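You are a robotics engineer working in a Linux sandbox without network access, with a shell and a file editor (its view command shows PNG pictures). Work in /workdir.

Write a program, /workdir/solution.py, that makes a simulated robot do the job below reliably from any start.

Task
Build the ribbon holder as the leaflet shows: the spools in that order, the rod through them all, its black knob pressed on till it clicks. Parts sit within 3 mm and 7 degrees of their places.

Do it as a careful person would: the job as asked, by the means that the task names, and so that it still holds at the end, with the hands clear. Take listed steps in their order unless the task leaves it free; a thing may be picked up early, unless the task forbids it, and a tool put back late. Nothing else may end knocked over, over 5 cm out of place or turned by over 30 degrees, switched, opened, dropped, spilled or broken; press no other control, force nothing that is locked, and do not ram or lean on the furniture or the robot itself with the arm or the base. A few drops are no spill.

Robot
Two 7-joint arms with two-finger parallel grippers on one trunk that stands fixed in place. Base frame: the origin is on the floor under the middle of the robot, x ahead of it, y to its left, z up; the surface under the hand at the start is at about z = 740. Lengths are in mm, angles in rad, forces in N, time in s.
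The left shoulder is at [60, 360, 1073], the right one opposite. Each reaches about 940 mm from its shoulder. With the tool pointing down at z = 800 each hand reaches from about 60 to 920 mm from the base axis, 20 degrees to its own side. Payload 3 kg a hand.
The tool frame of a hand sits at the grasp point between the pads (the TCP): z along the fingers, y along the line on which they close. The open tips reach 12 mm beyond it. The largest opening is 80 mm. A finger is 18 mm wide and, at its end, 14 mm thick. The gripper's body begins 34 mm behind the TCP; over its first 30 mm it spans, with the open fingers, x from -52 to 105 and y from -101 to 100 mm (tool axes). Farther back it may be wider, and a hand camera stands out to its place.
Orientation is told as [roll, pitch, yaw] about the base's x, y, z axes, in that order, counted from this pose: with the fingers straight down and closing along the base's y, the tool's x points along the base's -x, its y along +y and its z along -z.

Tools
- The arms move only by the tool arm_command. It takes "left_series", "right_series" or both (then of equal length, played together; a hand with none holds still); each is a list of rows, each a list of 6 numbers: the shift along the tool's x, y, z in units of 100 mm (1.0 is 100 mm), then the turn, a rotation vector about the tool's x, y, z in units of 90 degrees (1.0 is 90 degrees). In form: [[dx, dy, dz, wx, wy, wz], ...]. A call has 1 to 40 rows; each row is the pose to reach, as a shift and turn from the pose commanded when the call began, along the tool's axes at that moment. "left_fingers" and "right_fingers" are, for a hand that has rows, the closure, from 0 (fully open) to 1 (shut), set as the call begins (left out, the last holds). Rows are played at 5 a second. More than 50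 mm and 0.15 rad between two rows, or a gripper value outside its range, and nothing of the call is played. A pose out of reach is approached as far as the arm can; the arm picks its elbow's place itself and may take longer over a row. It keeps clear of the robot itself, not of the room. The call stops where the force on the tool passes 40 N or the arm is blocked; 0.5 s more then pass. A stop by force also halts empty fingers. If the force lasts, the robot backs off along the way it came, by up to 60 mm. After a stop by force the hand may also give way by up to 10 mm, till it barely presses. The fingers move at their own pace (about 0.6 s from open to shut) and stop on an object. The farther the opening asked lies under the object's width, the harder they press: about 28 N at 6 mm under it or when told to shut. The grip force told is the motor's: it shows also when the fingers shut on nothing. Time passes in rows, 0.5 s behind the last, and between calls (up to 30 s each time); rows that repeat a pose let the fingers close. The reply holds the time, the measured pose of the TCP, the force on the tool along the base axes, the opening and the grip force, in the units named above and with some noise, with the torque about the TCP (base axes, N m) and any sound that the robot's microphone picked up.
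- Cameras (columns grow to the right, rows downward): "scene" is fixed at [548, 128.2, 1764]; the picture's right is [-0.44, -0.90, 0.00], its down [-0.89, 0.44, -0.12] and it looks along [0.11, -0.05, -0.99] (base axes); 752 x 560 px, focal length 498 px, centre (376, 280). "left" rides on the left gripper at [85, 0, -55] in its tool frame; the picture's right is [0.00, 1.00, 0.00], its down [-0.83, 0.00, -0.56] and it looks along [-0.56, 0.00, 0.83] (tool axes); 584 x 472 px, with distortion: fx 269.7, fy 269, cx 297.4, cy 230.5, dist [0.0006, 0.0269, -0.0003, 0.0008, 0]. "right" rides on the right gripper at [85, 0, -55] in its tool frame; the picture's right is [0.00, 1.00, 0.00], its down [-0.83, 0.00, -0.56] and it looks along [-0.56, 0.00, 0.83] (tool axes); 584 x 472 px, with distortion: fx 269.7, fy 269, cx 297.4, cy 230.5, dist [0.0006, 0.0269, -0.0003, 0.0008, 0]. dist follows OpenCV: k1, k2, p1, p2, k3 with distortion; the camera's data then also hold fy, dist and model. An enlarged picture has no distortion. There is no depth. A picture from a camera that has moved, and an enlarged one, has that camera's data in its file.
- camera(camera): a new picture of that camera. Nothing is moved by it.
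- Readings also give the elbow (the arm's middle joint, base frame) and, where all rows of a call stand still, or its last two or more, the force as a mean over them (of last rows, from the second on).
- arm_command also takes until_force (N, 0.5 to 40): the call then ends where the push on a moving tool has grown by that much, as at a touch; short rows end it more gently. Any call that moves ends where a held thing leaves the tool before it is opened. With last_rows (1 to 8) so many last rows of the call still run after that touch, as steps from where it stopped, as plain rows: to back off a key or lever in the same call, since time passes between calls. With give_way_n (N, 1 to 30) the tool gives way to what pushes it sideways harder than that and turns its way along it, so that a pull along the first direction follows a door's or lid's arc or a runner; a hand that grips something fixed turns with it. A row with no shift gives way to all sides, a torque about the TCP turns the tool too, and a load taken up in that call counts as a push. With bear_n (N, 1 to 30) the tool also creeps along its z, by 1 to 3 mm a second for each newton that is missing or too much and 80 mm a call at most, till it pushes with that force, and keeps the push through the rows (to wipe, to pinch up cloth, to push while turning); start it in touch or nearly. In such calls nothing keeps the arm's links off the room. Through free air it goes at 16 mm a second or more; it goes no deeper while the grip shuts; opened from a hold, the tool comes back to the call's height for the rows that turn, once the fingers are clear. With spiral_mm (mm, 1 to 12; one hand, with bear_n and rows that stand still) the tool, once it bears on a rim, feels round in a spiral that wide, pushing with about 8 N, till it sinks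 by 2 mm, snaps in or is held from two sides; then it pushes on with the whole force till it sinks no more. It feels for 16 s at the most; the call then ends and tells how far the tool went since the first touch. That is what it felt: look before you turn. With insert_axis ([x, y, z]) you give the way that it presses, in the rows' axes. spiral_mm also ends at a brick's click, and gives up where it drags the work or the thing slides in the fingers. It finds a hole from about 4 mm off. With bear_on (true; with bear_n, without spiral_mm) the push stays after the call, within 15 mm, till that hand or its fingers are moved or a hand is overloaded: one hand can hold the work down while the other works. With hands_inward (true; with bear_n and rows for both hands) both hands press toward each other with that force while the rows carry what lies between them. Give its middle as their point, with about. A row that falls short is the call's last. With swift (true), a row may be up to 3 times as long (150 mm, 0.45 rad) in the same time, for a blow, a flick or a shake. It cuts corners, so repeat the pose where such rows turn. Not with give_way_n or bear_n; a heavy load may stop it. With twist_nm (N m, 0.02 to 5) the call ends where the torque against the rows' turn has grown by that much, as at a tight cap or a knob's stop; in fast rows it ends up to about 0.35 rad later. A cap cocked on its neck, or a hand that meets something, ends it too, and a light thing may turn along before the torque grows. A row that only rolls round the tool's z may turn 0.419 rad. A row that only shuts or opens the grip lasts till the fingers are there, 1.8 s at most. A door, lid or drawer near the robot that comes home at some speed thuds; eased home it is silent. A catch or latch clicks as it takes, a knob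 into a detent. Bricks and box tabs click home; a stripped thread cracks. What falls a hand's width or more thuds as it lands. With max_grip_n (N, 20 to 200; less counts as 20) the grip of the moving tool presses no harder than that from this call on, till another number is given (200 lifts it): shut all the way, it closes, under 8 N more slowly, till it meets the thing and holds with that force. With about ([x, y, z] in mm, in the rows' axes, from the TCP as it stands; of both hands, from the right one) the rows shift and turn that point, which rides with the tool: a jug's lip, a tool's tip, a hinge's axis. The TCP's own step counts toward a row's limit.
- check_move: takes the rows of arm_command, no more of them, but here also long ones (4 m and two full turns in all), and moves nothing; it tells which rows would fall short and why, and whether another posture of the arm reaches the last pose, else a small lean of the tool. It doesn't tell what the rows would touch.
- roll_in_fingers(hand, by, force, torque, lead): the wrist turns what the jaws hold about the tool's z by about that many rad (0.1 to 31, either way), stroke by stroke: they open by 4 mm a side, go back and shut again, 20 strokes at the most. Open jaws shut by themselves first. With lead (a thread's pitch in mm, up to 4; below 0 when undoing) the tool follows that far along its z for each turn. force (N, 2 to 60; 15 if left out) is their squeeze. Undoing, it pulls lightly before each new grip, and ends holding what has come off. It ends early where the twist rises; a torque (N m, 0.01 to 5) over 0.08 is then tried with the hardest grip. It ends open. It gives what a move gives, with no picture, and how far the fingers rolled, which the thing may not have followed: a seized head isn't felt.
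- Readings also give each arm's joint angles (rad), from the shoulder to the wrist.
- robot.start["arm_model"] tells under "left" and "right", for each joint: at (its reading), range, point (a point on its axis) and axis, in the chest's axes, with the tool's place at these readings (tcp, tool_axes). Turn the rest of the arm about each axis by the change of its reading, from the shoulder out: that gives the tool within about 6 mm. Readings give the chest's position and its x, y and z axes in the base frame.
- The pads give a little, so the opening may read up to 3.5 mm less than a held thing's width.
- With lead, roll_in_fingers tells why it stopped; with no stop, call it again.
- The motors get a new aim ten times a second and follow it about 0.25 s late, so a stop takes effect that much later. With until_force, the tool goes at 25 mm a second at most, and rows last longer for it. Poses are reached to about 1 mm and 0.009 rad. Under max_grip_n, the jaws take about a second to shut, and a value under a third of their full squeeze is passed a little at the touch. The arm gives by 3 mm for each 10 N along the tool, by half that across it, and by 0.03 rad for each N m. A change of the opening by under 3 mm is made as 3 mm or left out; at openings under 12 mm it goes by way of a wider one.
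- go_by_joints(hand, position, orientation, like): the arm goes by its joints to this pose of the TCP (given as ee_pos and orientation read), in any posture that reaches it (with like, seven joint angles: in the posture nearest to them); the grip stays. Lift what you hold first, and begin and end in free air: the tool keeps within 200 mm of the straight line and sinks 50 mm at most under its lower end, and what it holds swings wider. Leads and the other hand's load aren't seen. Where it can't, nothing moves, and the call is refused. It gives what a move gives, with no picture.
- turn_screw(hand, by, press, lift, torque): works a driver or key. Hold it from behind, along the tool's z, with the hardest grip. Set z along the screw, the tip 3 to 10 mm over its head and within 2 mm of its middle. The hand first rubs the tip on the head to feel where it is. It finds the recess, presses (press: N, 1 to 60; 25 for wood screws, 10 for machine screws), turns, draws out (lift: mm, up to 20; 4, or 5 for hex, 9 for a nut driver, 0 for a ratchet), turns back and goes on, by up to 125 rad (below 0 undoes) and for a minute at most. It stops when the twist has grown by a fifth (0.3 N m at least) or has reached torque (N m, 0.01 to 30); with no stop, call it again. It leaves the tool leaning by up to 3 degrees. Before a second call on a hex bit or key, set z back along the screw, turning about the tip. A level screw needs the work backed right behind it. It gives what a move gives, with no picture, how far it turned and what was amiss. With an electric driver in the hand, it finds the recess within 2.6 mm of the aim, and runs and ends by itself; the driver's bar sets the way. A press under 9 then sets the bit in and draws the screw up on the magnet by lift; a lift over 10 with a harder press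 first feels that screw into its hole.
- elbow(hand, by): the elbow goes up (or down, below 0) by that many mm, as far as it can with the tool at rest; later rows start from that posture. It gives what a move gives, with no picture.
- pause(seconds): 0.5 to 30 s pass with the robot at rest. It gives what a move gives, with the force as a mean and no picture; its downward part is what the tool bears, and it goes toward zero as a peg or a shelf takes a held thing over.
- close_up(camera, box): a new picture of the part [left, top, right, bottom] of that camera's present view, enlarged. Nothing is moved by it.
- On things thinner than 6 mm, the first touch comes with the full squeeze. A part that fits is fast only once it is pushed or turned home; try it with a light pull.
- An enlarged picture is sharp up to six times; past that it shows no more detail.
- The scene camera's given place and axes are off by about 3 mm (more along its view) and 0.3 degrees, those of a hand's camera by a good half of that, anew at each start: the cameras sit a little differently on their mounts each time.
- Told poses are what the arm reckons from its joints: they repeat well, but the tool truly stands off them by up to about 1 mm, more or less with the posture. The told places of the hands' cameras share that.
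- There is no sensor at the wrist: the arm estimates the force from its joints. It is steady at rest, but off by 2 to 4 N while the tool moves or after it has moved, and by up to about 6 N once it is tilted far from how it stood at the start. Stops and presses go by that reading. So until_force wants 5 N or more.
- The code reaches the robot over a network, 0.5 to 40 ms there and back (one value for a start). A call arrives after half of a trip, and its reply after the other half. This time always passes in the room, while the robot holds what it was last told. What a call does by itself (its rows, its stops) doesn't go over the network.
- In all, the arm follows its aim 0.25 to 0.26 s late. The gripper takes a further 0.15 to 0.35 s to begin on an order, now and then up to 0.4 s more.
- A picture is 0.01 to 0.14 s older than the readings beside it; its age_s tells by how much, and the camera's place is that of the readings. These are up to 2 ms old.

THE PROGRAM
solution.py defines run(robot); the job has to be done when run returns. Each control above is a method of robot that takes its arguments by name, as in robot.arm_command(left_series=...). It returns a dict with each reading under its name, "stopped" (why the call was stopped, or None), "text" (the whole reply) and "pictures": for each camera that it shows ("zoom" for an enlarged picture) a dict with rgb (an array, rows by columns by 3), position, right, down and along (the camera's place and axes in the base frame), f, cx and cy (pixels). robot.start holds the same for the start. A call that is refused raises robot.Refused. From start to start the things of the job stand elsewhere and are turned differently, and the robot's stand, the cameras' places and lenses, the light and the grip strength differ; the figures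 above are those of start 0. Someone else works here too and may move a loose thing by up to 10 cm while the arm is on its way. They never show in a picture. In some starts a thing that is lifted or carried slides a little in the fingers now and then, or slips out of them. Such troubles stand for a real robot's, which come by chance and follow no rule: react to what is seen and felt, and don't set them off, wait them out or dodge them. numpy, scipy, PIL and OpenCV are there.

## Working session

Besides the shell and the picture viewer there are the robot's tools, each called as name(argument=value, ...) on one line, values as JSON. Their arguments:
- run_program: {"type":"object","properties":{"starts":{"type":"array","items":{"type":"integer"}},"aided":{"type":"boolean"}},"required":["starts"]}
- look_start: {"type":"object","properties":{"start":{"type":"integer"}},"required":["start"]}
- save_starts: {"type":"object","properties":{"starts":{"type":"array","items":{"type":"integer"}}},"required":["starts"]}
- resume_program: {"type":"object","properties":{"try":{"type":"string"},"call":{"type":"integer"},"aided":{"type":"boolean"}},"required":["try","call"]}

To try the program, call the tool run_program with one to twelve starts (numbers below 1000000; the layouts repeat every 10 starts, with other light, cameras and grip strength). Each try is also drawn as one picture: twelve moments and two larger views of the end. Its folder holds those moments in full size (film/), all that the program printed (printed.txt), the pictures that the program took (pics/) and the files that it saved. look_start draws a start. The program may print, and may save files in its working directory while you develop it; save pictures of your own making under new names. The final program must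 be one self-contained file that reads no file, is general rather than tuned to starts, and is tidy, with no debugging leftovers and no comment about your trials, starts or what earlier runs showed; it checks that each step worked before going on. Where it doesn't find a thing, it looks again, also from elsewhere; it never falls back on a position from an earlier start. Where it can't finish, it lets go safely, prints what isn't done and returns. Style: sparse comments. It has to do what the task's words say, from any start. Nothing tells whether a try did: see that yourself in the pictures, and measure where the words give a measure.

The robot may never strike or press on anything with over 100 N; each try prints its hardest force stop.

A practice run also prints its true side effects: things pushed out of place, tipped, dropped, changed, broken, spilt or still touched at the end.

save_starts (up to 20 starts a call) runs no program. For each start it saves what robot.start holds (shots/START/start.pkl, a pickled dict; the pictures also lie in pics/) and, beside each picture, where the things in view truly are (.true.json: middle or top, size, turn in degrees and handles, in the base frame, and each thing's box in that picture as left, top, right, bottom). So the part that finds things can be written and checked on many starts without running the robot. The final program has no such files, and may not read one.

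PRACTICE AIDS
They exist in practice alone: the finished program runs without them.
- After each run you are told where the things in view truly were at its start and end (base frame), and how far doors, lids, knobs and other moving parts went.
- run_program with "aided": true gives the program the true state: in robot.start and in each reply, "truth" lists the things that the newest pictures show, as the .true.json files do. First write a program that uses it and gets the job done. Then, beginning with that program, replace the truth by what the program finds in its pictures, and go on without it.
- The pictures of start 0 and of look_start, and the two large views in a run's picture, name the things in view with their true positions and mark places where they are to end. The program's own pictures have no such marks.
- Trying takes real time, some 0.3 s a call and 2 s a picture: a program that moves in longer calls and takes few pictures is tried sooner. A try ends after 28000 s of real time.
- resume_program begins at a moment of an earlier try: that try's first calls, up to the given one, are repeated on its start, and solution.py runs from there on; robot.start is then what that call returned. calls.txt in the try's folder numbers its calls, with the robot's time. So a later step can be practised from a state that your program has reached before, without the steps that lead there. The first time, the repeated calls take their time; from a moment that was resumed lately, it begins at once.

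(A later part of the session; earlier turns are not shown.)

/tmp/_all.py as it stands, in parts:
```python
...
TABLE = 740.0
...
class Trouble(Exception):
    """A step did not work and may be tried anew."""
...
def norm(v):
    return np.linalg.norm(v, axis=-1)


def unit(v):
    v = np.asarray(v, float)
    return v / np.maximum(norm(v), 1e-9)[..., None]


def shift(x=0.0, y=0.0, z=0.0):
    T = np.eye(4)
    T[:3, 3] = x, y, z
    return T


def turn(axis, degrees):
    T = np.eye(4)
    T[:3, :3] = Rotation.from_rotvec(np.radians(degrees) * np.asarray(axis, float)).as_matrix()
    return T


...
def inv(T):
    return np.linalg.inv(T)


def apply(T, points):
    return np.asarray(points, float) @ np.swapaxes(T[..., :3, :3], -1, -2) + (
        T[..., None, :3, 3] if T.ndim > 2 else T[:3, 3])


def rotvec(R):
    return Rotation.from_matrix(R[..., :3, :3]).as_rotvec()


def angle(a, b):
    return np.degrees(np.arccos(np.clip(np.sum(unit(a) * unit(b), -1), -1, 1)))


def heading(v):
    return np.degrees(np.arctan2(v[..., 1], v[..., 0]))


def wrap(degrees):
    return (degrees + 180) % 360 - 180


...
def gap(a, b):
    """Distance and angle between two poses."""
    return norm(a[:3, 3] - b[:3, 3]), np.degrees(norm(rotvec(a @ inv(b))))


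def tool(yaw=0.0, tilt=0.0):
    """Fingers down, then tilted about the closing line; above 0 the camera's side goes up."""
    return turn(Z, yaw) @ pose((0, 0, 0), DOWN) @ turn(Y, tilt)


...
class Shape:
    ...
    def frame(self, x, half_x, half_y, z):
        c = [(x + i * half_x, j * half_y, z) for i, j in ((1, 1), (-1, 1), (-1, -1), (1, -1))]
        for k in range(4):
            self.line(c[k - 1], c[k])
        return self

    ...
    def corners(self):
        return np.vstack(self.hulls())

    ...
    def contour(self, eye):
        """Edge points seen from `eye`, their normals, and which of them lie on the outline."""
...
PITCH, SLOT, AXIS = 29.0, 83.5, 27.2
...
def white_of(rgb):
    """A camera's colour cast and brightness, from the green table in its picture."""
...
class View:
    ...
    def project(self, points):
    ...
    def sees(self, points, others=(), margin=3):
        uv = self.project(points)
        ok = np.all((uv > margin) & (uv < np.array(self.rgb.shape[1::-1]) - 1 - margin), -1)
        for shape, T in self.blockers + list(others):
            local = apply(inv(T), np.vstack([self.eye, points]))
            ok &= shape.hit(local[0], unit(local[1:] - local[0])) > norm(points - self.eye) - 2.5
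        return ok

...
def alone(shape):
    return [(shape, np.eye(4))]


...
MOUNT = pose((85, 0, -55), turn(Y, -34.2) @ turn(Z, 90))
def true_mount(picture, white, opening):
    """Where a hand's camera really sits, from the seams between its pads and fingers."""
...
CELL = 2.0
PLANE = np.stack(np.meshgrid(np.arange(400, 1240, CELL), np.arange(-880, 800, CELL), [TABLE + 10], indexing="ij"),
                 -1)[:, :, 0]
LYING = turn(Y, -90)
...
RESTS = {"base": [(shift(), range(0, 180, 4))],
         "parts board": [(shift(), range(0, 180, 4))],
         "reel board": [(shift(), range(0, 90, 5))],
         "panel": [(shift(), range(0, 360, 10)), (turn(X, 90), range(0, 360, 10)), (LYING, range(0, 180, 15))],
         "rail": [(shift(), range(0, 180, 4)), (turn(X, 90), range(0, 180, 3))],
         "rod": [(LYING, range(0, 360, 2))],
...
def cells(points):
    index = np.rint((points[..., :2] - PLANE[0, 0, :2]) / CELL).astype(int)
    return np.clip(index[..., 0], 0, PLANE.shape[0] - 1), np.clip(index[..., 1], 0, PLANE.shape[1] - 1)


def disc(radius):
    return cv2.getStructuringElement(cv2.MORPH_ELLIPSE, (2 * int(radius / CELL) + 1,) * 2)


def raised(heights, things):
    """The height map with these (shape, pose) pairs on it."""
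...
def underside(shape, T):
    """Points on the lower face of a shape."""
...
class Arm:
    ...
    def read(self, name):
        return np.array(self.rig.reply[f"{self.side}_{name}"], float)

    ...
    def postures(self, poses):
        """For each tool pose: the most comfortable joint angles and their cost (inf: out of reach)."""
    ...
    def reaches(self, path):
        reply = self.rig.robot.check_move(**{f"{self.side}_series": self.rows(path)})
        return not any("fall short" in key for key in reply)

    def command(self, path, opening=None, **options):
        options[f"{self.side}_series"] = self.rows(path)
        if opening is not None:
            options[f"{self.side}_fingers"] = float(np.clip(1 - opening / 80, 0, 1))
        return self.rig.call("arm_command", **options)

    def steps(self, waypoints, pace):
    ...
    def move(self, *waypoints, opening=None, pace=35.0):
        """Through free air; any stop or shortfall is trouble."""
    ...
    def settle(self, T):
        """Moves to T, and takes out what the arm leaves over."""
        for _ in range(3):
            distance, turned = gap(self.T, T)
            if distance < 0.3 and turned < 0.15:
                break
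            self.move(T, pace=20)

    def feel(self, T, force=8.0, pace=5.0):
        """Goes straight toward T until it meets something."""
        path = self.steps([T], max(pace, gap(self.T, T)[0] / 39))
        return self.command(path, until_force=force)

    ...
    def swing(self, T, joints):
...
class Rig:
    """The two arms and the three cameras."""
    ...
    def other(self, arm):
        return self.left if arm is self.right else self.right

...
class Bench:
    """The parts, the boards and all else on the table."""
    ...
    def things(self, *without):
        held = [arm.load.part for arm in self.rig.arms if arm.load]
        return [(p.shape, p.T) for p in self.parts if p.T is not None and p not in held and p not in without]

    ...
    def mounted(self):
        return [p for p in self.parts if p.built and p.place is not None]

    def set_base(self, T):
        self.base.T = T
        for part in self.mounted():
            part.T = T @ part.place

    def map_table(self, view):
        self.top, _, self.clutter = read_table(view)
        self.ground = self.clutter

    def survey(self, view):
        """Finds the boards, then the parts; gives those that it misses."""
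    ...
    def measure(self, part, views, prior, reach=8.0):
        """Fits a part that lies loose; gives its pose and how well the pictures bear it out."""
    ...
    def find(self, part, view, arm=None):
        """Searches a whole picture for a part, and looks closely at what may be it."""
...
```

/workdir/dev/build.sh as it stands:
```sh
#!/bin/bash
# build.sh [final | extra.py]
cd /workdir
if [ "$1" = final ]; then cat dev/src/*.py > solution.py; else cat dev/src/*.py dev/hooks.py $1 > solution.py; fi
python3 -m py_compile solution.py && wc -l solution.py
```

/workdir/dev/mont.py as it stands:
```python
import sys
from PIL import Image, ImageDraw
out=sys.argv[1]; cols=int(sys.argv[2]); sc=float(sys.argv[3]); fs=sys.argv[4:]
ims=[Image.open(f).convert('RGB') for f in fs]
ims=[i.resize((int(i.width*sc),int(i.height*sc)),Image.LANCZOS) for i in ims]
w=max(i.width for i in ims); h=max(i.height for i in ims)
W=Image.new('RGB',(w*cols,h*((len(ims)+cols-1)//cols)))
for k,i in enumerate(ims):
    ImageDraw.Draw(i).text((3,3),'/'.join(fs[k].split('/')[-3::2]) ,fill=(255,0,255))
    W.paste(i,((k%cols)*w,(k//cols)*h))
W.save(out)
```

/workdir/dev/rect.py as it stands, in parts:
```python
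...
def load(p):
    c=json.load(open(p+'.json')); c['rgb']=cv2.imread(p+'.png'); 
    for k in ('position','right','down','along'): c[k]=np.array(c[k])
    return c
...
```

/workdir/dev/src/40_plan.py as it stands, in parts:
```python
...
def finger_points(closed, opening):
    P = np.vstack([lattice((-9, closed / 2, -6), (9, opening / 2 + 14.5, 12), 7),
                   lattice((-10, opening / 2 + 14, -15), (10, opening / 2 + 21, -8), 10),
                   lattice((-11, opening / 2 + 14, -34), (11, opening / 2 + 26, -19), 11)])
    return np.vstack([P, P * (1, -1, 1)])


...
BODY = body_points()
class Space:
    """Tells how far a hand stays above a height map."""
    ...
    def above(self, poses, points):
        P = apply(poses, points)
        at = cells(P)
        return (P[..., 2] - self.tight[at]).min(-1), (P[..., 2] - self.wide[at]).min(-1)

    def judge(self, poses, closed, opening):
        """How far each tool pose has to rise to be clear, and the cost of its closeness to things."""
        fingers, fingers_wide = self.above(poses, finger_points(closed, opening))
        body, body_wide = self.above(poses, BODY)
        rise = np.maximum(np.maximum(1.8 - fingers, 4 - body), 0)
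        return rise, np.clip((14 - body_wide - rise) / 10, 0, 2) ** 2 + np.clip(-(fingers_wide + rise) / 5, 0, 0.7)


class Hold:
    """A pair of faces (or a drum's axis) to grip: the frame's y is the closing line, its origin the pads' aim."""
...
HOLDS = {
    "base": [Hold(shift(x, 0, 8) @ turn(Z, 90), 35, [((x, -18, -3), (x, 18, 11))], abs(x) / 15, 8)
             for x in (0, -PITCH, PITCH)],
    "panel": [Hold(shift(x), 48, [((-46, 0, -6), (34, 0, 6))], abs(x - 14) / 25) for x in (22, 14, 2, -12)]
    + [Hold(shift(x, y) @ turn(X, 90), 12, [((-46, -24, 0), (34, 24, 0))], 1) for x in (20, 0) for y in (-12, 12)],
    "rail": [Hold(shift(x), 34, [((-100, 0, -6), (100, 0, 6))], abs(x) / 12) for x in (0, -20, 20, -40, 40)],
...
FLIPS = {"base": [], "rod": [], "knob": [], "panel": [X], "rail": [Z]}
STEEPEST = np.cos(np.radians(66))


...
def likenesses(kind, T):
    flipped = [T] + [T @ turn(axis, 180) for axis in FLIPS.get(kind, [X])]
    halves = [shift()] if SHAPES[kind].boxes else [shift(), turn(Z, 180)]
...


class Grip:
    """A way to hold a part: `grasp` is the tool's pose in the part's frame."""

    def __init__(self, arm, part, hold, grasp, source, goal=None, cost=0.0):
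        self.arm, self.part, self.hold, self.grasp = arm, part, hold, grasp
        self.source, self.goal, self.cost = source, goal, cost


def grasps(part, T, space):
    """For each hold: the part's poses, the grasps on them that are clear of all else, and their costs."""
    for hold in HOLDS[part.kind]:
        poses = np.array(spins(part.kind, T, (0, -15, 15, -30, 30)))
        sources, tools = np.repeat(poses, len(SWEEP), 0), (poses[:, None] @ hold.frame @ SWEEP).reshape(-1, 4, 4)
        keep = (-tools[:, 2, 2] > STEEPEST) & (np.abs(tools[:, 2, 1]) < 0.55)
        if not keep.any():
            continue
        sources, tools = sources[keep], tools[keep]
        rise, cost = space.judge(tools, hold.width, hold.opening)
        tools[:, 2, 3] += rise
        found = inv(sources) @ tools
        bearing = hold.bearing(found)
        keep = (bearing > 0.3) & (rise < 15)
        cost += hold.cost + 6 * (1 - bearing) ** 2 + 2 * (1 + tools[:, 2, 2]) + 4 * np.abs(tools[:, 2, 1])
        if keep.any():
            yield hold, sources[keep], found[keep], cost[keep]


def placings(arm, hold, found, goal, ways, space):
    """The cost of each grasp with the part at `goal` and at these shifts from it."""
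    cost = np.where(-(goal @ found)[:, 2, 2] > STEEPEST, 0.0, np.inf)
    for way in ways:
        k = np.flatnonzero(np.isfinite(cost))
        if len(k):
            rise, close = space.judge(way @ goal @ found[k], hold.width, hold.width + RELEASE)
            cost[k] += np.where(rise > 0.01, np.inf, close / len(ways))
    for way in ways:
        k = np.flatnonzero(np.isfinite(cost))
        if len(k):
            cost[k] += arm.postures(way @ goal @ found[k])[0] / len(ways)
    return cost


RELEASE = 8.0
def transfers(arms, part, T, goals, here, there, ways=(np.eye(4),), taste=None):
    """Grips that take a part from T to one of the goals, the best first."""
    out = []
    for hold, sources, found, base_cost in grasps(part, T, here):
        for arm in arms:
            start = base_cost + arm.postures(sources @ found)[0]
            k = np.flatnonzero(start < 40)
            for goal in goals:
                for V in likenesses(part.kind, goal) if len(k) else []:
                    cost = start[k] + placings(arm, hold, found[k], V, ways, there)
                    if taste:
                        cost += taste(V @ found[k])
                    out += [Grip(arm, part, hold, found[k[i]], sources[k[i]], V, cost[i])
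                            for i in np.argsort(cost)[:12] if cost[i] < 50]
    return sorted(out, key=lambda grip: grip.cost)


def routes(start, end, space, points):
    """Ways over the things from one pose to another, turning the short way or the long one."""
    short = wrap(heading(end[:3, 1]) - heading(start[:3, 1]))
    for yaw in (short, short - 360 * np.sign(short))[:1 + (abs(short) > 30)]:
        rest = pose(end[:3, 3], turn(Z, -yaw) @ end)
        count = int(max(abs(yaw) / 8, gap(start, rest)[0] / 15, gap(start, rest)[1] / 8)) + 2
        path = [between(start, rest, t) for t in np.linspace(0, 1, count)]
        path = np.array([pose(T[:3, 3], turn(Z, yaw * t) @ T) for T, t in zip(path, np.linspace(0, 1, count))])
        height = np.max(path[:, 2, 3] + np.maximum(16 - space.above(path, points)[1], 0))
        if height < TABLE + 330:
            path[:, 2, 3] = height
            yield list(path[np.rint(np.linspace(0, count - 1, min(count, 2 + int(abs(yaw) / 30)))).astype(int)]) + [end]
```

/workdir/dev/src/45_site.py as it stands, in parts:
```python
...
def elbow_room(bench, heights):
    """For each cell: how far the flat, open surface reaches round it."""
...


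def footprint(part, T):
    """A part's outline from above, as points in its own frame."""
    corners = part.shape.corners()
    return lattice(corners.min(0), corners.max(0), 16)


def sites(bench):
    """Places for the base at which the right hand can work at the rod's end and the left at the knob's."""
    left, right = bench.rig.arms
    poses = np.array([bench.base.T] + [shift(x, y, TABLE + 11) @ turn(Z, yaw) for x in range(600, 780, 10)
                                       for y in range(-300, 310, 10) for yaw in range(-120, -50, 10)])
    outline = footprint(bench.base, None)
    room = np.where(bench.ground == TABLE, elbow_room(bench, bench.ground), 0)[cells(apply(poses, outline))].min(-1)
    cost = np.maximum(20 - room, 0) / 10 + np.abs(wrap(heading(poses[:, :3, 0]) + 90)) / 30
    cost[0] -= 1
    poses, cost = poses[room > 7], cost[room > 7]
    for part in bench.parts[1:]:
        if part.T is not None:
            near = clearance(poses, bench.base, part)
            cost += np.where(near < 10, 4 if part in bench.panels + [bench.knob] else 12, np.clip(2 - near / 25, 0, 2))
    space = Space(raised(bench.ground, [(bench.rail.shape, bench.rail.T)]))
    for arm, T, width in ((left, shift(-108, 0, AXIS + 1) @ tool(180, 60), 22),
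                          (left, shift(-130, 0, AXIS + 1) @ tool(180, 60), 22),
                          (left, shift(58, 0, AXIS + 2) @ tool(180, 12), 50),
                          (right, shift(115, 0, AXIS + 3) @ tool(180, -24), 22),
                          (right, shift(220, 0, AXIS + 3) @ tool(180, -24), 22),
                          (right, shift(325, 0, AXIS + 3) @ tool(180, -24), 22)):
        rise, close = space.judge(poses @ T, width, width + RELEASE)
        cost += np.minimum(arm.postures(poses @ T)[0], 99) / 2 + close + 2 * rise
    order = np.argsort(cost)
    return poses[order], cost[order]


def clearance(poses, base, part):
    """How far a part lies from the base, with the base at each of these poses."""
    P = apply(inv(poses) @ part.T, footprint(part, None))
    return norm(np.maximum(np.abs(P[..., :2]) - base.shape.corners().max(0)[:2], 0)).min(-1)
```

```bash
cd /workdir; python3 - <<'E'
p='/workdir/dev/src/40_plan.py'; s=open(p).read()
a=s.index("def placings"); b=s.index("def routes")
s=s[:a]+'''def transfers(arms, part, T, task, here, there):
    """Grips that take a part from T to one of the task's goals, the best first."""
    goals = np.concatenate([likenesses(part.kind, goal) for goal in task.goals])
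    out, best = [], 40.0
    for hold, sources, found, floor in grasps(part, T, here):
        ends = goals[:, None] @ found
        floor = floor + 2 * (1 + ends[..., 2, 2]) + task.taste(ends)
        g, f = np.nonzero((-ends[..., 2, 2] > STEEPEST) & (floor < best))
        order = np.argsort(floor[g, f])
        for chunk in np.split(order, np.arange(150, len(order), 150)):
            if not len(chunk) or floor[g[chunk[0]], f[chunk[0]]] > best + 1:
                break
            cost = floor[g[chunk], f[chunk]]
            stations = np.array([way @ ends[g[chunk], f[chunk]] for way in task.ways])
            for poses in stations:
                rise, close = there.judge(poses, hold.width, hold.width + RELEASE)
                cost = cost + np.where(rise > 0.01, np.inf, close / len(stations))
            clear = np.isfinite(cost)
            for arm in arms if clear.any() else []:
                picks = sources[f[chunk[clear]]] @ found[f[chunk[clear]]]
                total = cost[clear] + arm.postures(picks)[0] + np.mean([arm.postures(s[clear])[0] for s in stations], 0)
                total += gap_angles(arm.T, picks) / 150
                out += [Grip(arm, part, hold, found[f[k]], sources[f[k]], goals[g[k]], c)
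                        for k, c in zip(chunk[clear], total) if c < 40]
                best = min(best, total.min())
    return sorted(out, key=lambda grip: grip.cost)


def gap_angles(T, poses):
    return np.degrees(norm(rotvec(poses @ inv(T))))


'''+s[b:]
s=s.replace("STEEPEST = np.cos(np.radians(66))","STEEPEST = np.cos(np.radians(66))\nRELEASE = 8.0")
s=s.replace('''class Grip:''','''def tilt_of(T):
    return np.degrees(np.arctan2(T[..., 2, 0], -T[..., 2, 2]))


class Task:
    """Where a part is to go: the arms that may take it, its goals, the shifts it passes, and a cost by tool tilt."""

    def __init__(self, arms, goals, ways=((0, 0, 0),), tilts=(-90, 90), strictness=0.1):
        self.arms, self.goals, self.ways = arms, goals, [shift(*way) for way in ways]
        self.tilts, self.strictness = tilts, strictness

    def taste(self, poses):
        tilt = tilt_of(poses)
        return self.strictness * np.abs(tilt - np.clip(tilt, *self.tilts))


class Grip:''')
s=s.replace('''    for hold in HOLDS[part.kind]:
        poses''','''    for hold in HOLDS[part.kind]:
        poses''')
s=s.replace('''    + [Hold(shift(x, y) @ turn(X, 90)''','''    + [Hold(shift(x), 48, [((-46, 0, -6), (34, 0, 6))], 1.5, 6) for x in (22, 2, -32)]
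    + [Hold(shift(x, y) @ turn(X, 90)''')
s=s.replace("for x in (22, 14, 2, -12)]","for x in (22, 14, 2, -14, -32)]")
open(p,'w').write(s)
p='/workdir/dev/src/45_site.py'; s=open(p).read()
s=s.replace("footprint(part, T)","footprint(part)").replace("footprint(bench.base, None)","footprint(bench.base)").replace("footprint(part, None)","footprint(part)")
s=s.replace('''"""A part's outline from above, as points in its own frame."""''','''"""Points on the box round a part, in its own frame."""''')
s+='''

def spots(bench, part, arms, site):
    """Free places to set a part down, handy for these arms and clear of the base's site."""
    heights = raised(bench.heights(part), [(bench.base.shape, site)])
    room = elbow_room(bench, heights)
    lane = np.abs(apply(inv(site), PLANE.reshape(-1, 3))[:, 1]).reshape(room.shape) < 70
    rest, headings = RESTS[part.kind][0]
    radius = np.sort(np.ptp(part.shape.corners(), axis=0))[1] / 2
    reach = np.min([norm(PLANE[..., :2] - arm.shoulder[:2]) for arm in arms], 0)
    cost = (np.maximum(radius + 60 - room, 0) / 15 + np.maximum(reach - 640, 0) / 40 + 1.5 * lane
            + norm(PLANE[..., :2] - part.T[:2, 3]) / 400 + np.maximum(600 - PLANE[..., 0], 0) / 20)
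    cost[(room < radius + 14) | (reach > 800)] = np.inf
    middle = (part.shape.corners().min(0) + part.shape.corners().max(0)) / 2
    for _ in range(7):
        at = np.unravel_index(cost.argmin(), cost.shape)
        if np.isinf(cost[at]):
            return
        for yaw in range(0, headings[-1] + 1, 30):
            T = shift(*PLANE[at]) @ turn(Z, yaw) @ rest @ shift(*-middle)
            T[2, 3] += heights[at] - apply(T, part.shape.corners())[:, 2].min()
            if room[cells(apply(T, footprint(part)))].min() > 8:
                yield cost[at], T
        cost[norm(PLANE[..., :2] - PLANE[at][:2]) < 55] = np.inf


def slides(bench, part):
    """Ways to draw a part to a better place under the shut fingertips: (arm, first pose, last pose), best first."""
    heights = bench.heights(part)
    space, under = Space(raised(heights, [(part.shape, part.T)])), underside(part.shape, part.T)
    middle = apply(part.T, part.shape.corners()).mean(0)
    step = cv2.dilate(heights, disc(6))
    room = CELL * ndimage.distance_transform_edt(heights < under[:, 2].max() + 3)
    size = np.sort(np.ptp(part.shape.corners(), axis=0))[1] / 2
    out = []
    for arm in bench.rig.arms:
        away = unit((middle - arm.shoulder) * (X + Y))
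        spots_on_top = [middle - away * size * k for k in (0, 0.3, 0.6)]
        starts = np.array([shift(*p[:2], TABLE) @ tool(heading(away) + 180 + yaw, tilt) @ shift(-9 * np.sign(tilt), 0, -12)
                           for p in spots_on_top for tilt in (20, 30, 40, 48) for yaw in (-25, 0, 25)])
        starts[:, 2, 3] += 1.8 - space.above(starts, finger_points(0, 0))[0]
        cost = arm.postures(starts)[0] + space.judge(starts, 0, 0)[0] * 5 + np.repeat([0, 1, 3], 12)
        start = starts[cost.argmin()]
        for length in (30, 60, 90, 130) if cost.min() < 60 else ():
            for way in (turn(Z, a)[:3, 0] * length for a in range(0, 360, 15)):
                sweep = under + np.linspace(0.2, 1, 9)[:, None, None] * way
                blocked = np.mean(step[cells(sweep)] > np.maximum(under[:, 2] + 3, step[cells(under)].max()))
                end = shift(*way) @ start
                if blocked == 0 and ndimage.binary_erosion(bench.top, iterations=8)[cells(sweep)].all():
                    far = max(norm((middle + way - arm.shoulder)[:2]) - 760, 0) / 10
                    tight = max(40 - room[cells(under + way)].min(), 0) / 8
                    out.append((cost.min() / 4 + far + tight + length / 100, arm, start, end))
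    return [slide[1:] for slide in sorted(out, key=lambda slide: slide[0])]
'''
s=s.replace('''    out = []
    for arm in bench.rig.arms:
        away''','''    inside, out = ndimage.binary_erosion(bench.top, iterations=8), []
    for arm in bench.rig.arms:
        away''').replace("ndimage.binary_erosion(bench.top, iterations=8)[cells(sweep)]","inside[cells(sweep)]")
open(p,'w').write(s)
E
cat > dev/src/50_handle.py <<'E'


# ---------------------------------------------------------------- handling

HOVER = 70.0
FAIR = 7.0


class Handler:
    """Finds, takes, carries and sets down parts."""

    def __init__(self, rig, bench):
        self.rig, self.bench = rig, bench
        self.site = None

    def outline(self, arm, grip=None):
        """Points on a hand and on what it holds."""
        points = [BODY, finger_points(0, 80)]
        if grip:
            points.append(apply(inv(grip.grasp), footprint(grip.part)))
        return np.vstack(points)

    def route(self, arm, T, onward=((),)):
        """A way to T from which the arm can also go on by one of the onward ways."""
        for way in routes(arm.T, T, Space(self.bench.heights()), self.outline(arm, arm.load)):
            if any(arm.reaches(way + list(rest)) for rest in onward):
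                return way
        return None

    def go(self, arm, T, opening=None, onward=((),)):
        way = self.route(arm, T, onward)
        if way is None:
            cost, joints = arm.postures(T[None])
            high = shift(z=max(0, TABLE + 240 - T[2, 3])) @ T
            arm.move(shift(z=max(0, TABLE + 240 - arm.T[2, 3])) @ arm.T)
            arm.swing(high, joints[0] if np.isfinite(cost[0]) else arm.joints)
            way = [T]
        arm.move(*way, opening=opening)

    def park(self, *arms):
        for arm in arms:
            if gap(arm.T, arm.home)[0] > 20:
                self.go(arm, arm.home)

    def peer(self, arm, point, distance=230.0):
        """Points a hand's camera at a place from above; gives the picture."""
        poses = np.array([shift(*point) @ tool(yaw, tilt) @ MOUNT @ shift(z=-distance) @ inv(MOUNT)
                          for yaw in range(-90, 91, 30) for tilt in (-10, 5, 20, 34)])
        rise, _ = Space(self.bench.heights()).judge(shift(z=-30) @ poses, 0, 80)
        cost = arm.postures(poses)[0] + 9 * rise + np.abs(tilt_of(poses) - 25) / 30 + gap_angles(arm.T, poses) / 90
        if not cost.min() < 60:
            raise Trouble(f"the {arm.side} hand cannot look there")
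        self.park(self.rig.other(arm))
        self.go(arm, poses[cost.argmin()])
        return self.rig.view(arm)

    def nearer(self, point):
        return min(self.rig.arms, key=lambda arm: norm(arm.shoulder - point))

    def search(self, part):
        """Looks for a part from above with the arms aside, then with the hands' cameras all over the table."""
        last = part.T
        self.park(*self.rig.arms)
        if self.bench.find(part, self.rig.view()):
            return
        places = [(x, y, TABLE) for x in (660, 860) for y in (0, -260, 260, -520, 480)]
        for point in ([] if last is None else [last[:3, 3]]) + places:
            arm = self.nearer(point)
            try:
                if self.bench.find(part, self.peer(arm, point, 280), arm):
                    return
            except Trouble:
                continue
        raise Trouble(f"the {part.name} is nowhere to be seen")

    def look(self, arm, part, view=None):
        """Measures a loose part with a hand's camera."""
        view = view or self.rig.view(arm)
        T, share = self.bench.measure(part, [view], part.T, 11)
        if share > 0.55:
            part.T = T
        else:
            last = part.T
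            if not self.bench.find(part, view, arm):
                part.T = last
                self.search(part)
                return False
        return True

    def options(self, part, task, T=None):
        space = Space(self.bench.heights(part))
        return transfers(task.arms, part, part.T if T is None else T, task, space, space)

    def carries(self, grip, task):
        """The ways from above a part, down to it, and with it to its goal."""
        pick, space = grip.source @ grip.grasp, Space(self.bench.heights(grip.part))
        stations = [way @ grip.goal @ grip.grasp for way in task.ways]
        return [[pick] + way + stations for way in routes(
            shift(z=HOVER) @ pick, shift(z=40) @ stations[0], space, self.outline(grip.arm, grip))]

    def choose(self, grips, task):
        """The best grip for which the arm needs no change of posture."""
        tried = []
        for grip in grips:
            pick = grip.source @ grip.grasp
            ends = np.array([pick, grip.goal @ grip.grasp])
            if len(tried) > 5 or grip.cost > grips[0].cost + 6:
                break
            if not any(arm is grip.arm and max(gap(a, b)[1] for a, b in zip(ends, old)) < 20 for arm, old in tried):
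                tried.append((grip.arm, ends))
                if self.route(grip.arm, shift(z=HOVER) @ pick, self.carries(grip, task)):
                    return grip
        return grips[0]

    def pick(self, part, task):
        """Takes a part for a task; gives the arm that holds it."""
        arm, seen = None, False
        for _ in range(5):
            grips = self.options(part, task)
            if not grips:
                raise Trouble(f"there is no way to take the {part.name}")
            handy = [g for g in grips if g.arm is arm and gap(arm.T, g.source @ g.grasp)[1] < 15]
            if seen and handy and handy[0].cost < grips[0].cost + 3:
                grip = handy[0]
                break
            grip = self.choose(grips, task)
            arm = grip.arm
            self.park(self.rig.other(arm))
            self.go(arm, shift(z=HOVER) @ grip.source @ grip.grasp, grip.hold.opening, self.carries(grip, task))
            seen = self.look(arm, part)
        else:
            raise Trouble(f"the {part.name} is never where it is expected")
        T = grip.source @ grip.grasp
        arm.move(shift(z=HOVER - 25) @ T, opening=grip.hold.opening)
        arm.feel(T, 10)
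        if gap(arm.T, T)[0] > 3:
            raise Trouble(f"the fingers met something above the {part.name}")
        grip.grasp = inv(grip.source) @ arm.T
        arm.grip(0)
        if not -4.5 < arm.opening - grip.hold.width < 2.5:
            arm.grip(grip.hold.opening)
            raise Trouble(f"the fingers did not close on the {part.name}")
        grip.grasp = shift(*-grip.hold.frame[:3, 1] * (inv(grip.hold.frame) @ grip.grasp)[1, 3]) @ grip.grasp
        arm.load = grip
        arm.move(shift(z=20) @ arm.T, pace=10)
        return arm

    def feel_grip(self, arm):
        grip = arm.load
        if arm.opening < grip.hold.width - 6:
            grip.part.T, arm.load = arm.T @ inv(grip.grasp), None
            raise Trouble(f"the {grip.part.name} slipped out of the fingers")

    def see_grip(self, arm, view):
        """Measures how the held part sits in the fingers."""
        self.feel_grip(arm)
        grip, prior = arm.load, arm.T @ inv(arm.load.grasp)
        spread, best = np.array([4, 0.6, 4, 0.5, 5, 0.5]), (None, 0.0)
        for nudge in (shift(), shift(z=8), shift(x=8), shift(x=-8), turn(Y, 15), turn(Y, -15)):
            start = arm.T @ nudge @ inv(grip.grasp)
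            best = max(best, fit(alone(grip.part.shape), start, [view], spread, self.bench.things(), 5.5,
                                 arm.T[:3, :3]), key=lambda f: f[1])
            if best[1] > 0.65:
                break
        if best[1] < 0.4:
            raise Trouble(f"the {grip.part.name} cannot be made out in the fingers")
        grip.grasp = inv(best[0]) @ arm.T

    def let_go(self, arm):
        grip = arm.load
        grip.part.T = arm.T @ inv(grip.grasp)
        arm.grip(grip.hold.width + RELEASE)
        arm.load = None

    def set_down(self, arm):
        """Sets the held part down at its grip's goal, and looks where it came to lie."""
        grip = arm.load
        self.go(arm, shift(z=30) @ grip.goal @ grip.grasp)
        self.see_grip(arm, self.rig.view(arm))
        arm.move(shift(z=12) @ grip.goal @ grip.grasp)
        arm.feel(shift(z=-4) @ grip.goal @ grip.grasp, 7)
        self.feel_grip(arm)
        self.let_go(arm)
        arm.move(shift(z=HOVER) @ arm.T)
        self.look(arm, grip.part)

    def drag(self, part):
        """Draws a part that the fingers cannot get round to a better place."""
        for looked in (False, True):
            ways = slides(self.bench, part)
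            if not ways:
                raise Trouble(f"the {part.name} can be neither taken nor drawn nearer")
            arm, start, end = ways[0]
            self.park(self.rig.other(arm))
            self.go(arm, shift(z=40 if looked else HOVER) @ start, 0 if looked else 60, [[start, end]])
            if not looked and not self.look(arm, part):
                return
        arm.feel(shift(z=-12) @ start, 6)
        way = end[:3, 3] - start[:3, 3]
        arm.command(arm.steps([shift(*way - 1.5 * Z) @ arm.T], 6))
        arm.move(shift(z=HOVER) @ arm.T)
        arm.grip(60)
        part.T = shift(*way) @ part.T
        self.look(arm, part)

    def restage(self, part, task=None, limit=np.inf):
        """Moves a loose part to a free place, from which it can be taken for its task at under this cost."""
        choices = []
        for cost, T in spots(self.bench, part, task.arms if task else self.rig.arms, self.site):
            onward = [grip.cost for grip in self.options(part, task, T)[:1]] if task else [0]
            if onward and onward[0] < limit:
                choices.append((cost + onward[0], T))
        best = (np.inf, None)
        for cost, T in sorted(choices, key=lambda choice: choice[0])[:30]:
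            if cost < best[0] - 1:
                step = Task(self.rig.arms, [T])
                best = min([best] + [(cost + g.cost, step) for g in self.options(part, step)[:1]], key=lambda b: b[0])
        if best[1]:
            self.set_down(self.pick(part, best[1]))
        return best[1] is not None

    def fetch(self, part, task):
        """Takes a part for a task, by way of other places where it lies badly for that."""
        for _ in range(4):
            cost = min([grip.cost for grip in self.options(part, task)[:1]] + [np.inf])
            if cost < FAIR or not (self.restage(part, task, cost - 3) or np.isinf(cost) and self.loosen(part)):
                break
        return self.pick(part, task)

    def loosen(self, part):
        self.drag(part)
        return True
E
cat > dev/src/60_job.py <<'E'


# ---------------------------------------------------------------- the job

class Builder(Handler):
    """The leaflet's steps."""

    def prepare(self):
        rig, bench = self.rig, self.bench
        rig.scene_white = white_of(rig.lenses["scene"]["rgb"])
        for arm in rig.arms:
            arm.white = white_of(rig.lenses[arm.side]["rgb"])
            mount, share = true_mount(rig.lenses[arm.side], arm.white, arm.opening)
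            arm.mount = mount if share > 0.5 else MOUNT
            arm.move(arm.home, pace=45)
        view = rig.view()
        rig.scene_white = view.white = white_of(view.rgb)
        bench.map_table(view)
        if not bench.find(bench.base, view):
            self.search(bench.base)
        from_above = bench.base.T
        arm = self.nearer(from_above[:3, 3])
        self.look(arm, bench.base, self.peer(arm, from_above[:3, 3]))
        error = (bench.base.T - from_above)[:3, 3] * (X + Y)
        if norm(error) < 15:
            rig.scene_T = view.T = shift(*error) @ view.T
        self.park(arm)
        for part in bench.survey(view):
            self.search(part)

    def lay_base(self):
        bench = self.bench
        poses, _ = sites(bench)
        self.site = poses[0]
        if gap(self.site, bench.base.T) == (0, 0):
            return
        for part in bench.parts[1:]:
            if clearance(poses[:1], bench.base, part)[0] < 10:
                task = self.task(part, self.site) if part in bench.panels + [bench.knob] else None
                if not (task and self.restage(part, task)) and not self.restage(part):
                    self.drag(part)
        self.set_down(self.fetch(bench.base, Task(self.rig.arms, [self.site])))

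    def task(self, part, base):
        bench, rig, along = self.bench, self.rig, base[:3, 0]
        if part in bench.panels:
            taken = [p.place[0, 3] for p in bench.panels if p.built]
            return Task(rig.arms, [base @ shift(x, 0, 43) @ LYING for x in (-SLOT, SLOT) if x not in taken],
                        tilts=(-60, 42), strictness=0.2)
        goals = [base @ part.place]
        if part is bench.rod:
            return Task([rig.right], goals, [along * d for d in (205, 110, 17)], (-24, -20), 2)
        if part is bench.knob:
            return Task([rig.left], goals, [along * d for d in (-25, 0)])
        return Task(rig.arms, goals, tilts=(24, 32) if part is bench.rail else (0, 20))

    def see_base(self, view, held=()):
        bench = self.bench
        firm = [p for p in bench.mounted() if p in bench.panels]
        T = bench.base.T
        prior = shift(T[0, 3], T[1, 3], TABLE + 11) @ turn(Z, heading(T[:3, 0]))
        T, share = fit(alone(bench.base.shape) + [(p.shape, p.place) for p in firm], prior, [view],
                       np.array([5, 5, 1.5, 0.1, 0.1, 3]), bench.things(bench.base, *firm) + list(held), 5.5)
        if share < 0.45:
            raise Trouble("the base is not where it was")
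        bench.set_base(T)

    def sight(self, arm, points=None):
        """Measures the held part and the holder in one picture."""
        view = self.rig.view(arm, points)
        self.see_grip(arm, view)
        self.see_base(view, [(arm.load.part.shape, arm.T @ inv(arm.load.grasp))])

    def take(self, part):
        """Fetches a part for its place; gives the arm, and the tool's pose with the part that far from its place."""
        bench = self.bench
        arm = self.fetch(part, self.task(part, bench.base.T))
        place = inv(bench.base.T) @ arm.load.goal
        if part in bench.panels:
            part.place = shift(SLOT * np.sign(place[0, 3]), 0, 43) @ LYING
        return arm, lambda x=0.0, y=0.0, z=0.0: bench.base.T @ shift(x, y, z) @ place @ arm.load.grasp

    def lower(self, part, depth, clear):
        """Lowers a part by `depth` into its seat; from `clear` above that it passes over all else."""
        arm, aim = self.take(part)
        self.go(arm, aim(z=clear), onward=[[aim()]])
        self.sight(arm)
        arm.move(aim(z=clear))
        arm.feel(aim(z=depth + 6), 10)
        for x, y in ((0, 0), (0, 0), (1.5, 0), (-1.5, 0), (0, 1.5), (0, -1.5)):
            self.sight(arm)
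            arm.settle(aim(x, y, depth + 3))
            arm.feel(aim(x, y, -3), 10, 2.5)
            self.feel_grip(arm)
            if arm.T[2, 3] - aim()[2, 3] < 2.5:
                break
            arm.move(shift(z=6) @ arm.T)
        else:
            raise Trouble(f"the {part.name} does not go into its seat")
        self.let_go(arm)
        arm.move(shift(z=50) @ arm.T)
        self.confirm(part, self.rig.view(arm))

    def offset(self, part, view):
        """How far a part sits from its place (mm, degrees), and how well the picture bears that out."""
        prior = self.bench.base.T @ part.place
        T, share = fit(alone(part.shape), prior, [view], np.array([3, 3, 3, 4, 4, 4]), self.bench.things(part), 5.5)
        return gap(T, prior)[0], gap(T, prior)[1] if part.shape.boxes else angle(T[:3, 2], prior[:3, 2]), share

    def confirm(self, part, view):
        self.see_base(view)
        distance, turned, share = self.offset(part, view)
        if distance > 2.8 or turned > 6 or share < 0.45:
            raise Trouble(f"the {part.name} does not sit in its place")
        part.built, part.T = True, self.bench.base.T @ part.place

    def thread_rod(self):
        rod = self.bench.rod
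        arm, aim = self.take(rod)
        self.go(arm, aim(215, 0, 25), onward=[[aim(205), aim(17)]])
        self.sight(arm)
        arm.move(aim(210))
        for _ in range(2):
            self.sight(arm, apply(self.bench.base.T, [(SLOT, -50, -10), (SLOT, 50, 90)]))
            arm.settle(aim(200))
        arm.feel(aim(17), 9)
        self.feel_grip(arm)
        if gap(arm.T, aim(17))[0] > 4:
            arm.move(aim(210), pace=15)
            raise Trouble("the rod does not go through")
        self.let_go(arm)
        rod.built, rod.T = True, self.bench.base.T @ rod.place
        arm.move(self.behind_rod(32))
        arm.grip(0)
        arm.feel(self.behind_rod(-4), 7, 3)

    def behind_rod(self, distance):
        """The right tool's pose with its shut fingertips that far behind the seated rod's head."""
        return self.bench.base.T @ shift(107.5 + distance, 0, AXIS) @ tool(180, -24) @ shift(9, 0, -12)

    def press_knob(self):
        knob, right = self.bench.knob, self.rig.right
        arm, aim = self.take(knob)
        self.go(right, self.behind_rod(25), 0)
        right.feel(self.behind_rod(-4), 6, 3)
        self.go(arm, aim(-25, 0, 20), onward=[[aim(-25), aim()]])
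        self.sight(arm)
        arm.move(aim(-20))
        self.sight(arm)
        arm.settle(aim(-17))
        reply = arm.feel(aim(12), 25, 2)
        print(reply["text"], gap(arm.T, aim()), (inv(self.bench.base.T) @ arm.T @ inv(arm.load.grasp))[:3, 3])
        self.sight(arm)
        self.let_go(arm)
        arm.move(shift(z=50) @ arm.T)
        right.move(self.behind_rod(15), shift(z=60) @ self.behind_rod(15))
        self.confirm(knob, self.rig.view(arm))

    def build(self):
        bench = self.bench
        self.prepare()
        for k, spool in enumerate(bench.spools):
            spool.place = shift((k - 2) * PITCH, 0, AXIS) @ LYING
        self.lay_base()
        for panel in bench.panels:
            self.lower(panel, 14, 40)
        for spool in bench.spools:
            self.lower(spool, 9, 62)
        self.thread_rod()
        self.press_knob()
        self.lower(bench.rail, 12, 35)
        self.park(*self.rig.arms)


def run(robot):
    rig = Rig(robot)
    Builder(rig, Bench(rig)).build()
E
cat > dev/hooks.py <<'E'


# ================= dev hooks
import pickle as _pk, time as _tm, traceback as _tb, io as _io
np.set_printoptions(precision=1, suppress=True, linewidth=200)
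_L = open('log.txt', 'w', buffering=1); _S = {'n': 0, 'k': 0, 'depth': 0, 'b': None, 't0': _tm.time()}
def _log(*a): print('%3d' % _S['n'], ' ' * _S['depth'], *a, file=_L)
def _pp(T): return '%s y%.1f t%.1f' % (T[:3, 3], wrap(heading(T[:3, 1]) - 90), tilt_of(T))
def _d(a, b):
    return '%s %s' % (a[:3, 3] - b[:3, 3], np.degrees(rotvec(a @ inv(b))))
_call = Rig.call
def _c(self, name, **a):
    r = _call(self, name, **a); _S['n'] += 1
    if r.get('stopped'): _log('STOP', r['stopped'][:110])
    for l in r['text'].split('\n'):
        if 'sound' in l or 'click' in l or 'thud' in l: _log('SOUND', l)
    if name == 'go_by_joints': _log('SWING')
    return r
Rig.call = _c
_reach = Arm.reaches
def _r(self, path):
    ok = _reach(self, path); _S['n'] += 1
    if not ok: _log('noreach', self.side)
    return ok
Arm.reaches = _r
_fit = fit
def fit(pieces, prior, views, spread, others=(), *a, **k):
    T, share = _fit(pieces, prior, views, spread, others, *a, **k)
    _S['last'] = (pieces, T, share, views[-1], others, prior)
    return T, share
def _shot(tag):
    pieces, T, share, view, others, prior = _S['last']
    if _S.get('view') is not view:
        _S['view'] = view; _S['im'] = (255 * (view.rgb[..., ::-1] / 255) ** .7).astype(np.uint8).copy()
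    im = _S['im']
    for j, (shape, m) in enumerate(pieces):
        P, N, o = shape.contour(apply(inv(T @ m), view.eye)); P = apply(T @ m, P)
        if len(P):
            k = view.sees(P, list(others) + [(s, T @ mm) for i, (s, mm) in enumerate(pieces) if i != j])
            for uv, oo in zip(view.project(P[k]), o[k]):
                cv2.circle(im, (int(uv[0] * 16), int(uv[1] * 16)), 16, (255, 0, 255) if oo else (255, 255, 0), -1, cv2.LINE_AA, 4)
    cv2.imwrite('f%03d.jpg' % _S['n'], im)
    _log(tag, '%.2f' % share, T[:3, 3], 'moved', _d(T, prior))
def _wrap(cls, name, before=None, after=None):
    f = getattr(cls, name)
    def g(self, *a, **k):
        if before: before(self, *a, **k)
        _S['depth'] += bool(before)
        try: r = f(self, *a, **k)
        except Trouble as e:
            if not getattr(e, 'told', 0): _log('TROUBLE in', name, e); e.told = 1
            raise
        finally: _S['depth'] -= bool(before)
        if after: after(self, r, *a, **k)
        return r
    setattr(cls, name, g)
def _nm(a): return ' '.join(getattr(x, 'name', None) or getattr(x, 'side', '') for x in a)
def _state(self, tag):
    b = self.bench
    st = dict(parts=[(p.T, p.built, p.place) for p in b.boards + b.parts], top=b.top, clutter=b.clutter, ground=b.ground, site=self.site,
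              arms=[(a.mount, a.white) for a in self.rig.arms], scene=(self.rig.scene_T, self.rig.scene_white),
              start={k: v for k, v in _S['start'].items() if k != 'truth'})
    import gzip
    if not any(a.load for a in self.rig.arms):
        with gzip.open('st%03d.pkl' % _S['n'], 'wb', compresslevel=1) as f: _pk.dump(st, f)
for _n in ('lay_base', 'lower', 'thread_rod', 'press_knob', 'recover'):
    if hasattr(Builder, _n):
        _wrap(Builder, _n, lambda s, *a, _n=_n, **k: (_log('==', _n, _nm(a), 'wall %d' % (_tm.time() - _S['t0'])), _state(s, _n)))
for _n in ('restage', 'drag', 'search'):
    _wrap(Handler, _n, lambda s, *a, _n=_n, **k: _log(_n, _nm(a)))
_wrap(Handler, 'pick', None, lambda s, arm, p, t: _log('picked', p.name, arm.side, 'c%.1f' % arm.load.cost, _pp(arm.load.source @ arm.load.grasp), '->', _pp(arm.load.goal @ arm.load.grasp), 'w%.1f' % arm.opening))
_wrap(Handler, 'look', None, lambda s, r, arm, p, *a: _shot('look ' + p.kind))
_wrap(Handler, 'see_grip', None, lambda s, r, arm, v: _shot('grip'))
_wrap(Builder, 'see_base', None, lambda s, r, *a: _shot('base'))
_wrap(Builder, 'offset', None, lambda s, r, p, *a: _shot('check ' + p.kind))
_wrap(Bench, 'find', None, lambda s, r, p, *a: _log('find', p.name, r and p.T[:3, 3], r and p.T[:3, 2 if p.shape.drums else 0]))
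_wrap(Arm, 'feel', None, lambda s, r, T, *a: _log('feel', s.side, 'short', s.T[:3, 3] - T[:3, 3], 'F', s.read('wrist_force')))
_wrap(Builder, 'prepare', None, lambda s, r: _log('mounts', [_d(a.mount, MOUNT) for a in s.rig.arms]))
RESUME = None
_run = run
def run(robot):
    _S['start'] = dict(robot.start)
    if RESUME:
        import gzip, base64
        st = _pk.loads(gzip.decompress(base64.b64decode(RESUME[0]))); _S['start'] = st['start']; _S['n'] = RESUME[1]
        init = Rig.__init__
        def ini(self, robot):
            class R: start = st['start']
            init(self, R); self.robot = robot; self.reply.update(robot.start)
        Rig.__init__ = ini
        def prep(self):
            b = self.bench
            for p, (T, built, place) in zip(b.boards + b.parts, st['parts']): p.T, p.built, p.place = T, built, place
            b.top, b.clutter, b.ground, self.site = st['top'], st['clutter'], st['ground'], st['site']
            for a, (m, w) in zip(self.rig.arms, st['arms']): a.mount, a.white = m, w
            self.rig.scene_T, self.rig.scene_white = st['scene']
        Builder.prepare = prep
    try: _run(robot)
    except Exception:
        _log(_tb.format_exc()[-900:]); print(_tb.format_exc()[-500:])
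    _log('END wall %d' % (_tm.time() - _S['t0']))
E
dev/build.sh
```

```text
1678 solution.py
```

run_program(starts=[0])

```text
start 0: the program ran to its end; ended at 35 s after 44 calls; force stops 0; side effects: ribbon base is still touched; picture: runs/008_start0/film.png
truly, at the start (base frame, mm): ribbon holder base middle [733.0, 63.0, 751.0], turned 51.0 degrees; satin ribbon spool middle [795.0, 248.0, 771.0], turned 38.0 degrees; satin ribbon spool middle [705.0, 331.0, 771.0], turned 38.0 degrees; satin ribbon spool middle [795.0, 358.0, 771.0], turned 38.0 degrees; satin ribbon spool middle [705.0, 275.0, 771.0], turned 38.0 degrees; satin ribbon spool middle [795.0, 303.0, 771.0], turned 38.0 degrees; end panel middle [600.0, 256.0, 746.0], turned 88.0 degrees; end panel middle [727.0, -127.0, 754.0], turned 3.0 degrees; spool rod middle [751.0, -270.0, 764.0], turned -90.0 degrees; top rail middle [723.0, -200.0, 754.0], turned 0.0 degrees; rod knob middle [897.0, 101.0, 750.0], turned -15.0 degrees; holder parts board middle [750.0, -195.0, 752.0], turned -90.0 degrees; reel board middle [750.0, 303.0, 747.0], turned -90.0 degrees; yellow t-shirt middle [772.0, -473.0, 762.0], its own corners (two of the hem, then the upper outer ends) [[721.0, -480.0, 745.0], [740.0, -471.0, 742.0], [810.0, -530.0, 741.0], [688.0, -395.0, 741.0]], the middle of its top edge [820.0, -429.0, 742.0], 22% lying open
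truly, at the end (base frame, mm): ribbon holder base middle [733.0, 63.0, 751.0], turned 51.0 degrees; satin ribbon spool middle [795.0, 248.0, 771.0], turned 38.0 degrees; satin ribbon spool middle [705.0, 331.0, 771.0], turned 38.0 degrees; satin ribbon spool middle [795.0, 358.0, 771.0], turned 38.0 degrees; satin ribbon spool middle [705.0, 275.0, 771.0], turned 38.0 degrees; satin ribbon spool middle [795.0, 303.0, 771.0], turned 38.0 degrees; end panel middle [600.0, 256.0, 746.0], turned 88.0 degrees; end panel middle [727.0, -127.0, 754.0], turned 3.0 degrees; spool rod middle [751.0, -270.0, 764.0], turned -90.0 degrees; top rail middle [723.0, -200.0, 754.0], turned 0.0 degrees; rod knob middle [897.0, 101.0, 750.0], turned -15.0 degrees; reel board middle [750.0, 303.0, 747.0], turned -90.0 degrees; holder parts board middle [750.0, -195.0, 752.0], turned -90.0 degrees; leaflet middle [1078.0, 31.0, 873.0], turned -93.0 degrees
bench.base, Task(self.rig.arms, [self.site])))
                  ~~~~~~~~~~^^^^^^^^^^^^^^^^^^^^^^^^^^^^^^^^^^^^^^^^^^^^^^
  File "solution.py", line 1396, in fetch
    return self.pick(part, task)
           ~~~~~~~~~^^^^^^^^^^^^
  File "solution.py", line 1626, in g
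    try: r = f(self, *a, **k)
             ~^^^^^^^^^^^^^^^
  File "solution.py", line 1305, in pick
    raise Trouble(f"the fingers met something above the {part.name}")
<run_path>.Trouble: the fingers met something above the base
```

```bash
cd /workdir/runs/008_start0; cat log.txt | cut -c1-200 | head -40; python3 ../../dev/mont.py /tmp/a.png 2 1 f*.jpg
```

```text
  4  find base [729.8  64.8 751. ] [0.6 0.8 0. ]
  7  look base 0.83 [731.8  63.3 750.8] moved [ 0.   0.  -0.3] [-0.  0. -0.]
 10  find parts board [ 750.3 -195.1  743.2] [ 1.  0. -0.]
 11  find reel board [748.7 303.  746.6] [ 1.  0. -0.]
 12  find base [731.9  63.3 751. ] [0.6 0.8 0. ]
 13  find top rail [ 722.6 -200.1  753.2] [1. 0. 0.]
 14  find first panel [598.7 254.7 746. ] [ 0.  1. -0.]
 15  find second panel [ 725.  -127.   753.4] [ 1.  0. -0.]
 16  find red spool [793.7 249.2 770.6] [ 0.  -1.  -0.1]
 17  find yellow spool [703.8 330.9 770.1] [ 0. -1. -0.]
 18  find green spool [791.5 356.2 778.9] [ 0. -1. -0.]
 19  find blue spool [703.8 274.9 770.2] [ 0. -1. -0.]
 20  find pink spool [793.8 303.2 770.1] [ 0. -1. -0.]
 21  find rod [ 654.2 -270.4  764.1] [ 1. -0. -0.]
 22  find knob [895.9 101.5 751. ] [-0.  1.  0.]
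 22  mounts ['[-1.7  0.8  4.7] [ 0. -0. -0.]', '[1.8 0.1 0.5] [ 0.  0. -0.]']
 22  == lay_base  wall 43
 23   noreach left
 24   noreach left
 25   noreach left
 26   noreach left
 27   noreach left
 28   noreach left
 29   noreach left
 30   noreach left
 31   noreach left
 32   noreach left
 33   noreach left
 34   noreach left
 35   noreach right
 36   noreach right
 37   noreach right
 38   noreach right
 42   look base 0.91 [732.8  62.5 750.9] moved [ 0.   0.  -0.3] [-0.1  0.   0. ]
 44   feel right short [0.1 0.5 3.2] F [-1.3 -1.1  6.5]
 44   TROUBLE in pick the fingers met something above the base
 44  run(robot)
         ~~~~^^^^^^^
  File "solution.py", line 1577, in run
    Builder(rig, Bench(rig)).build()
```

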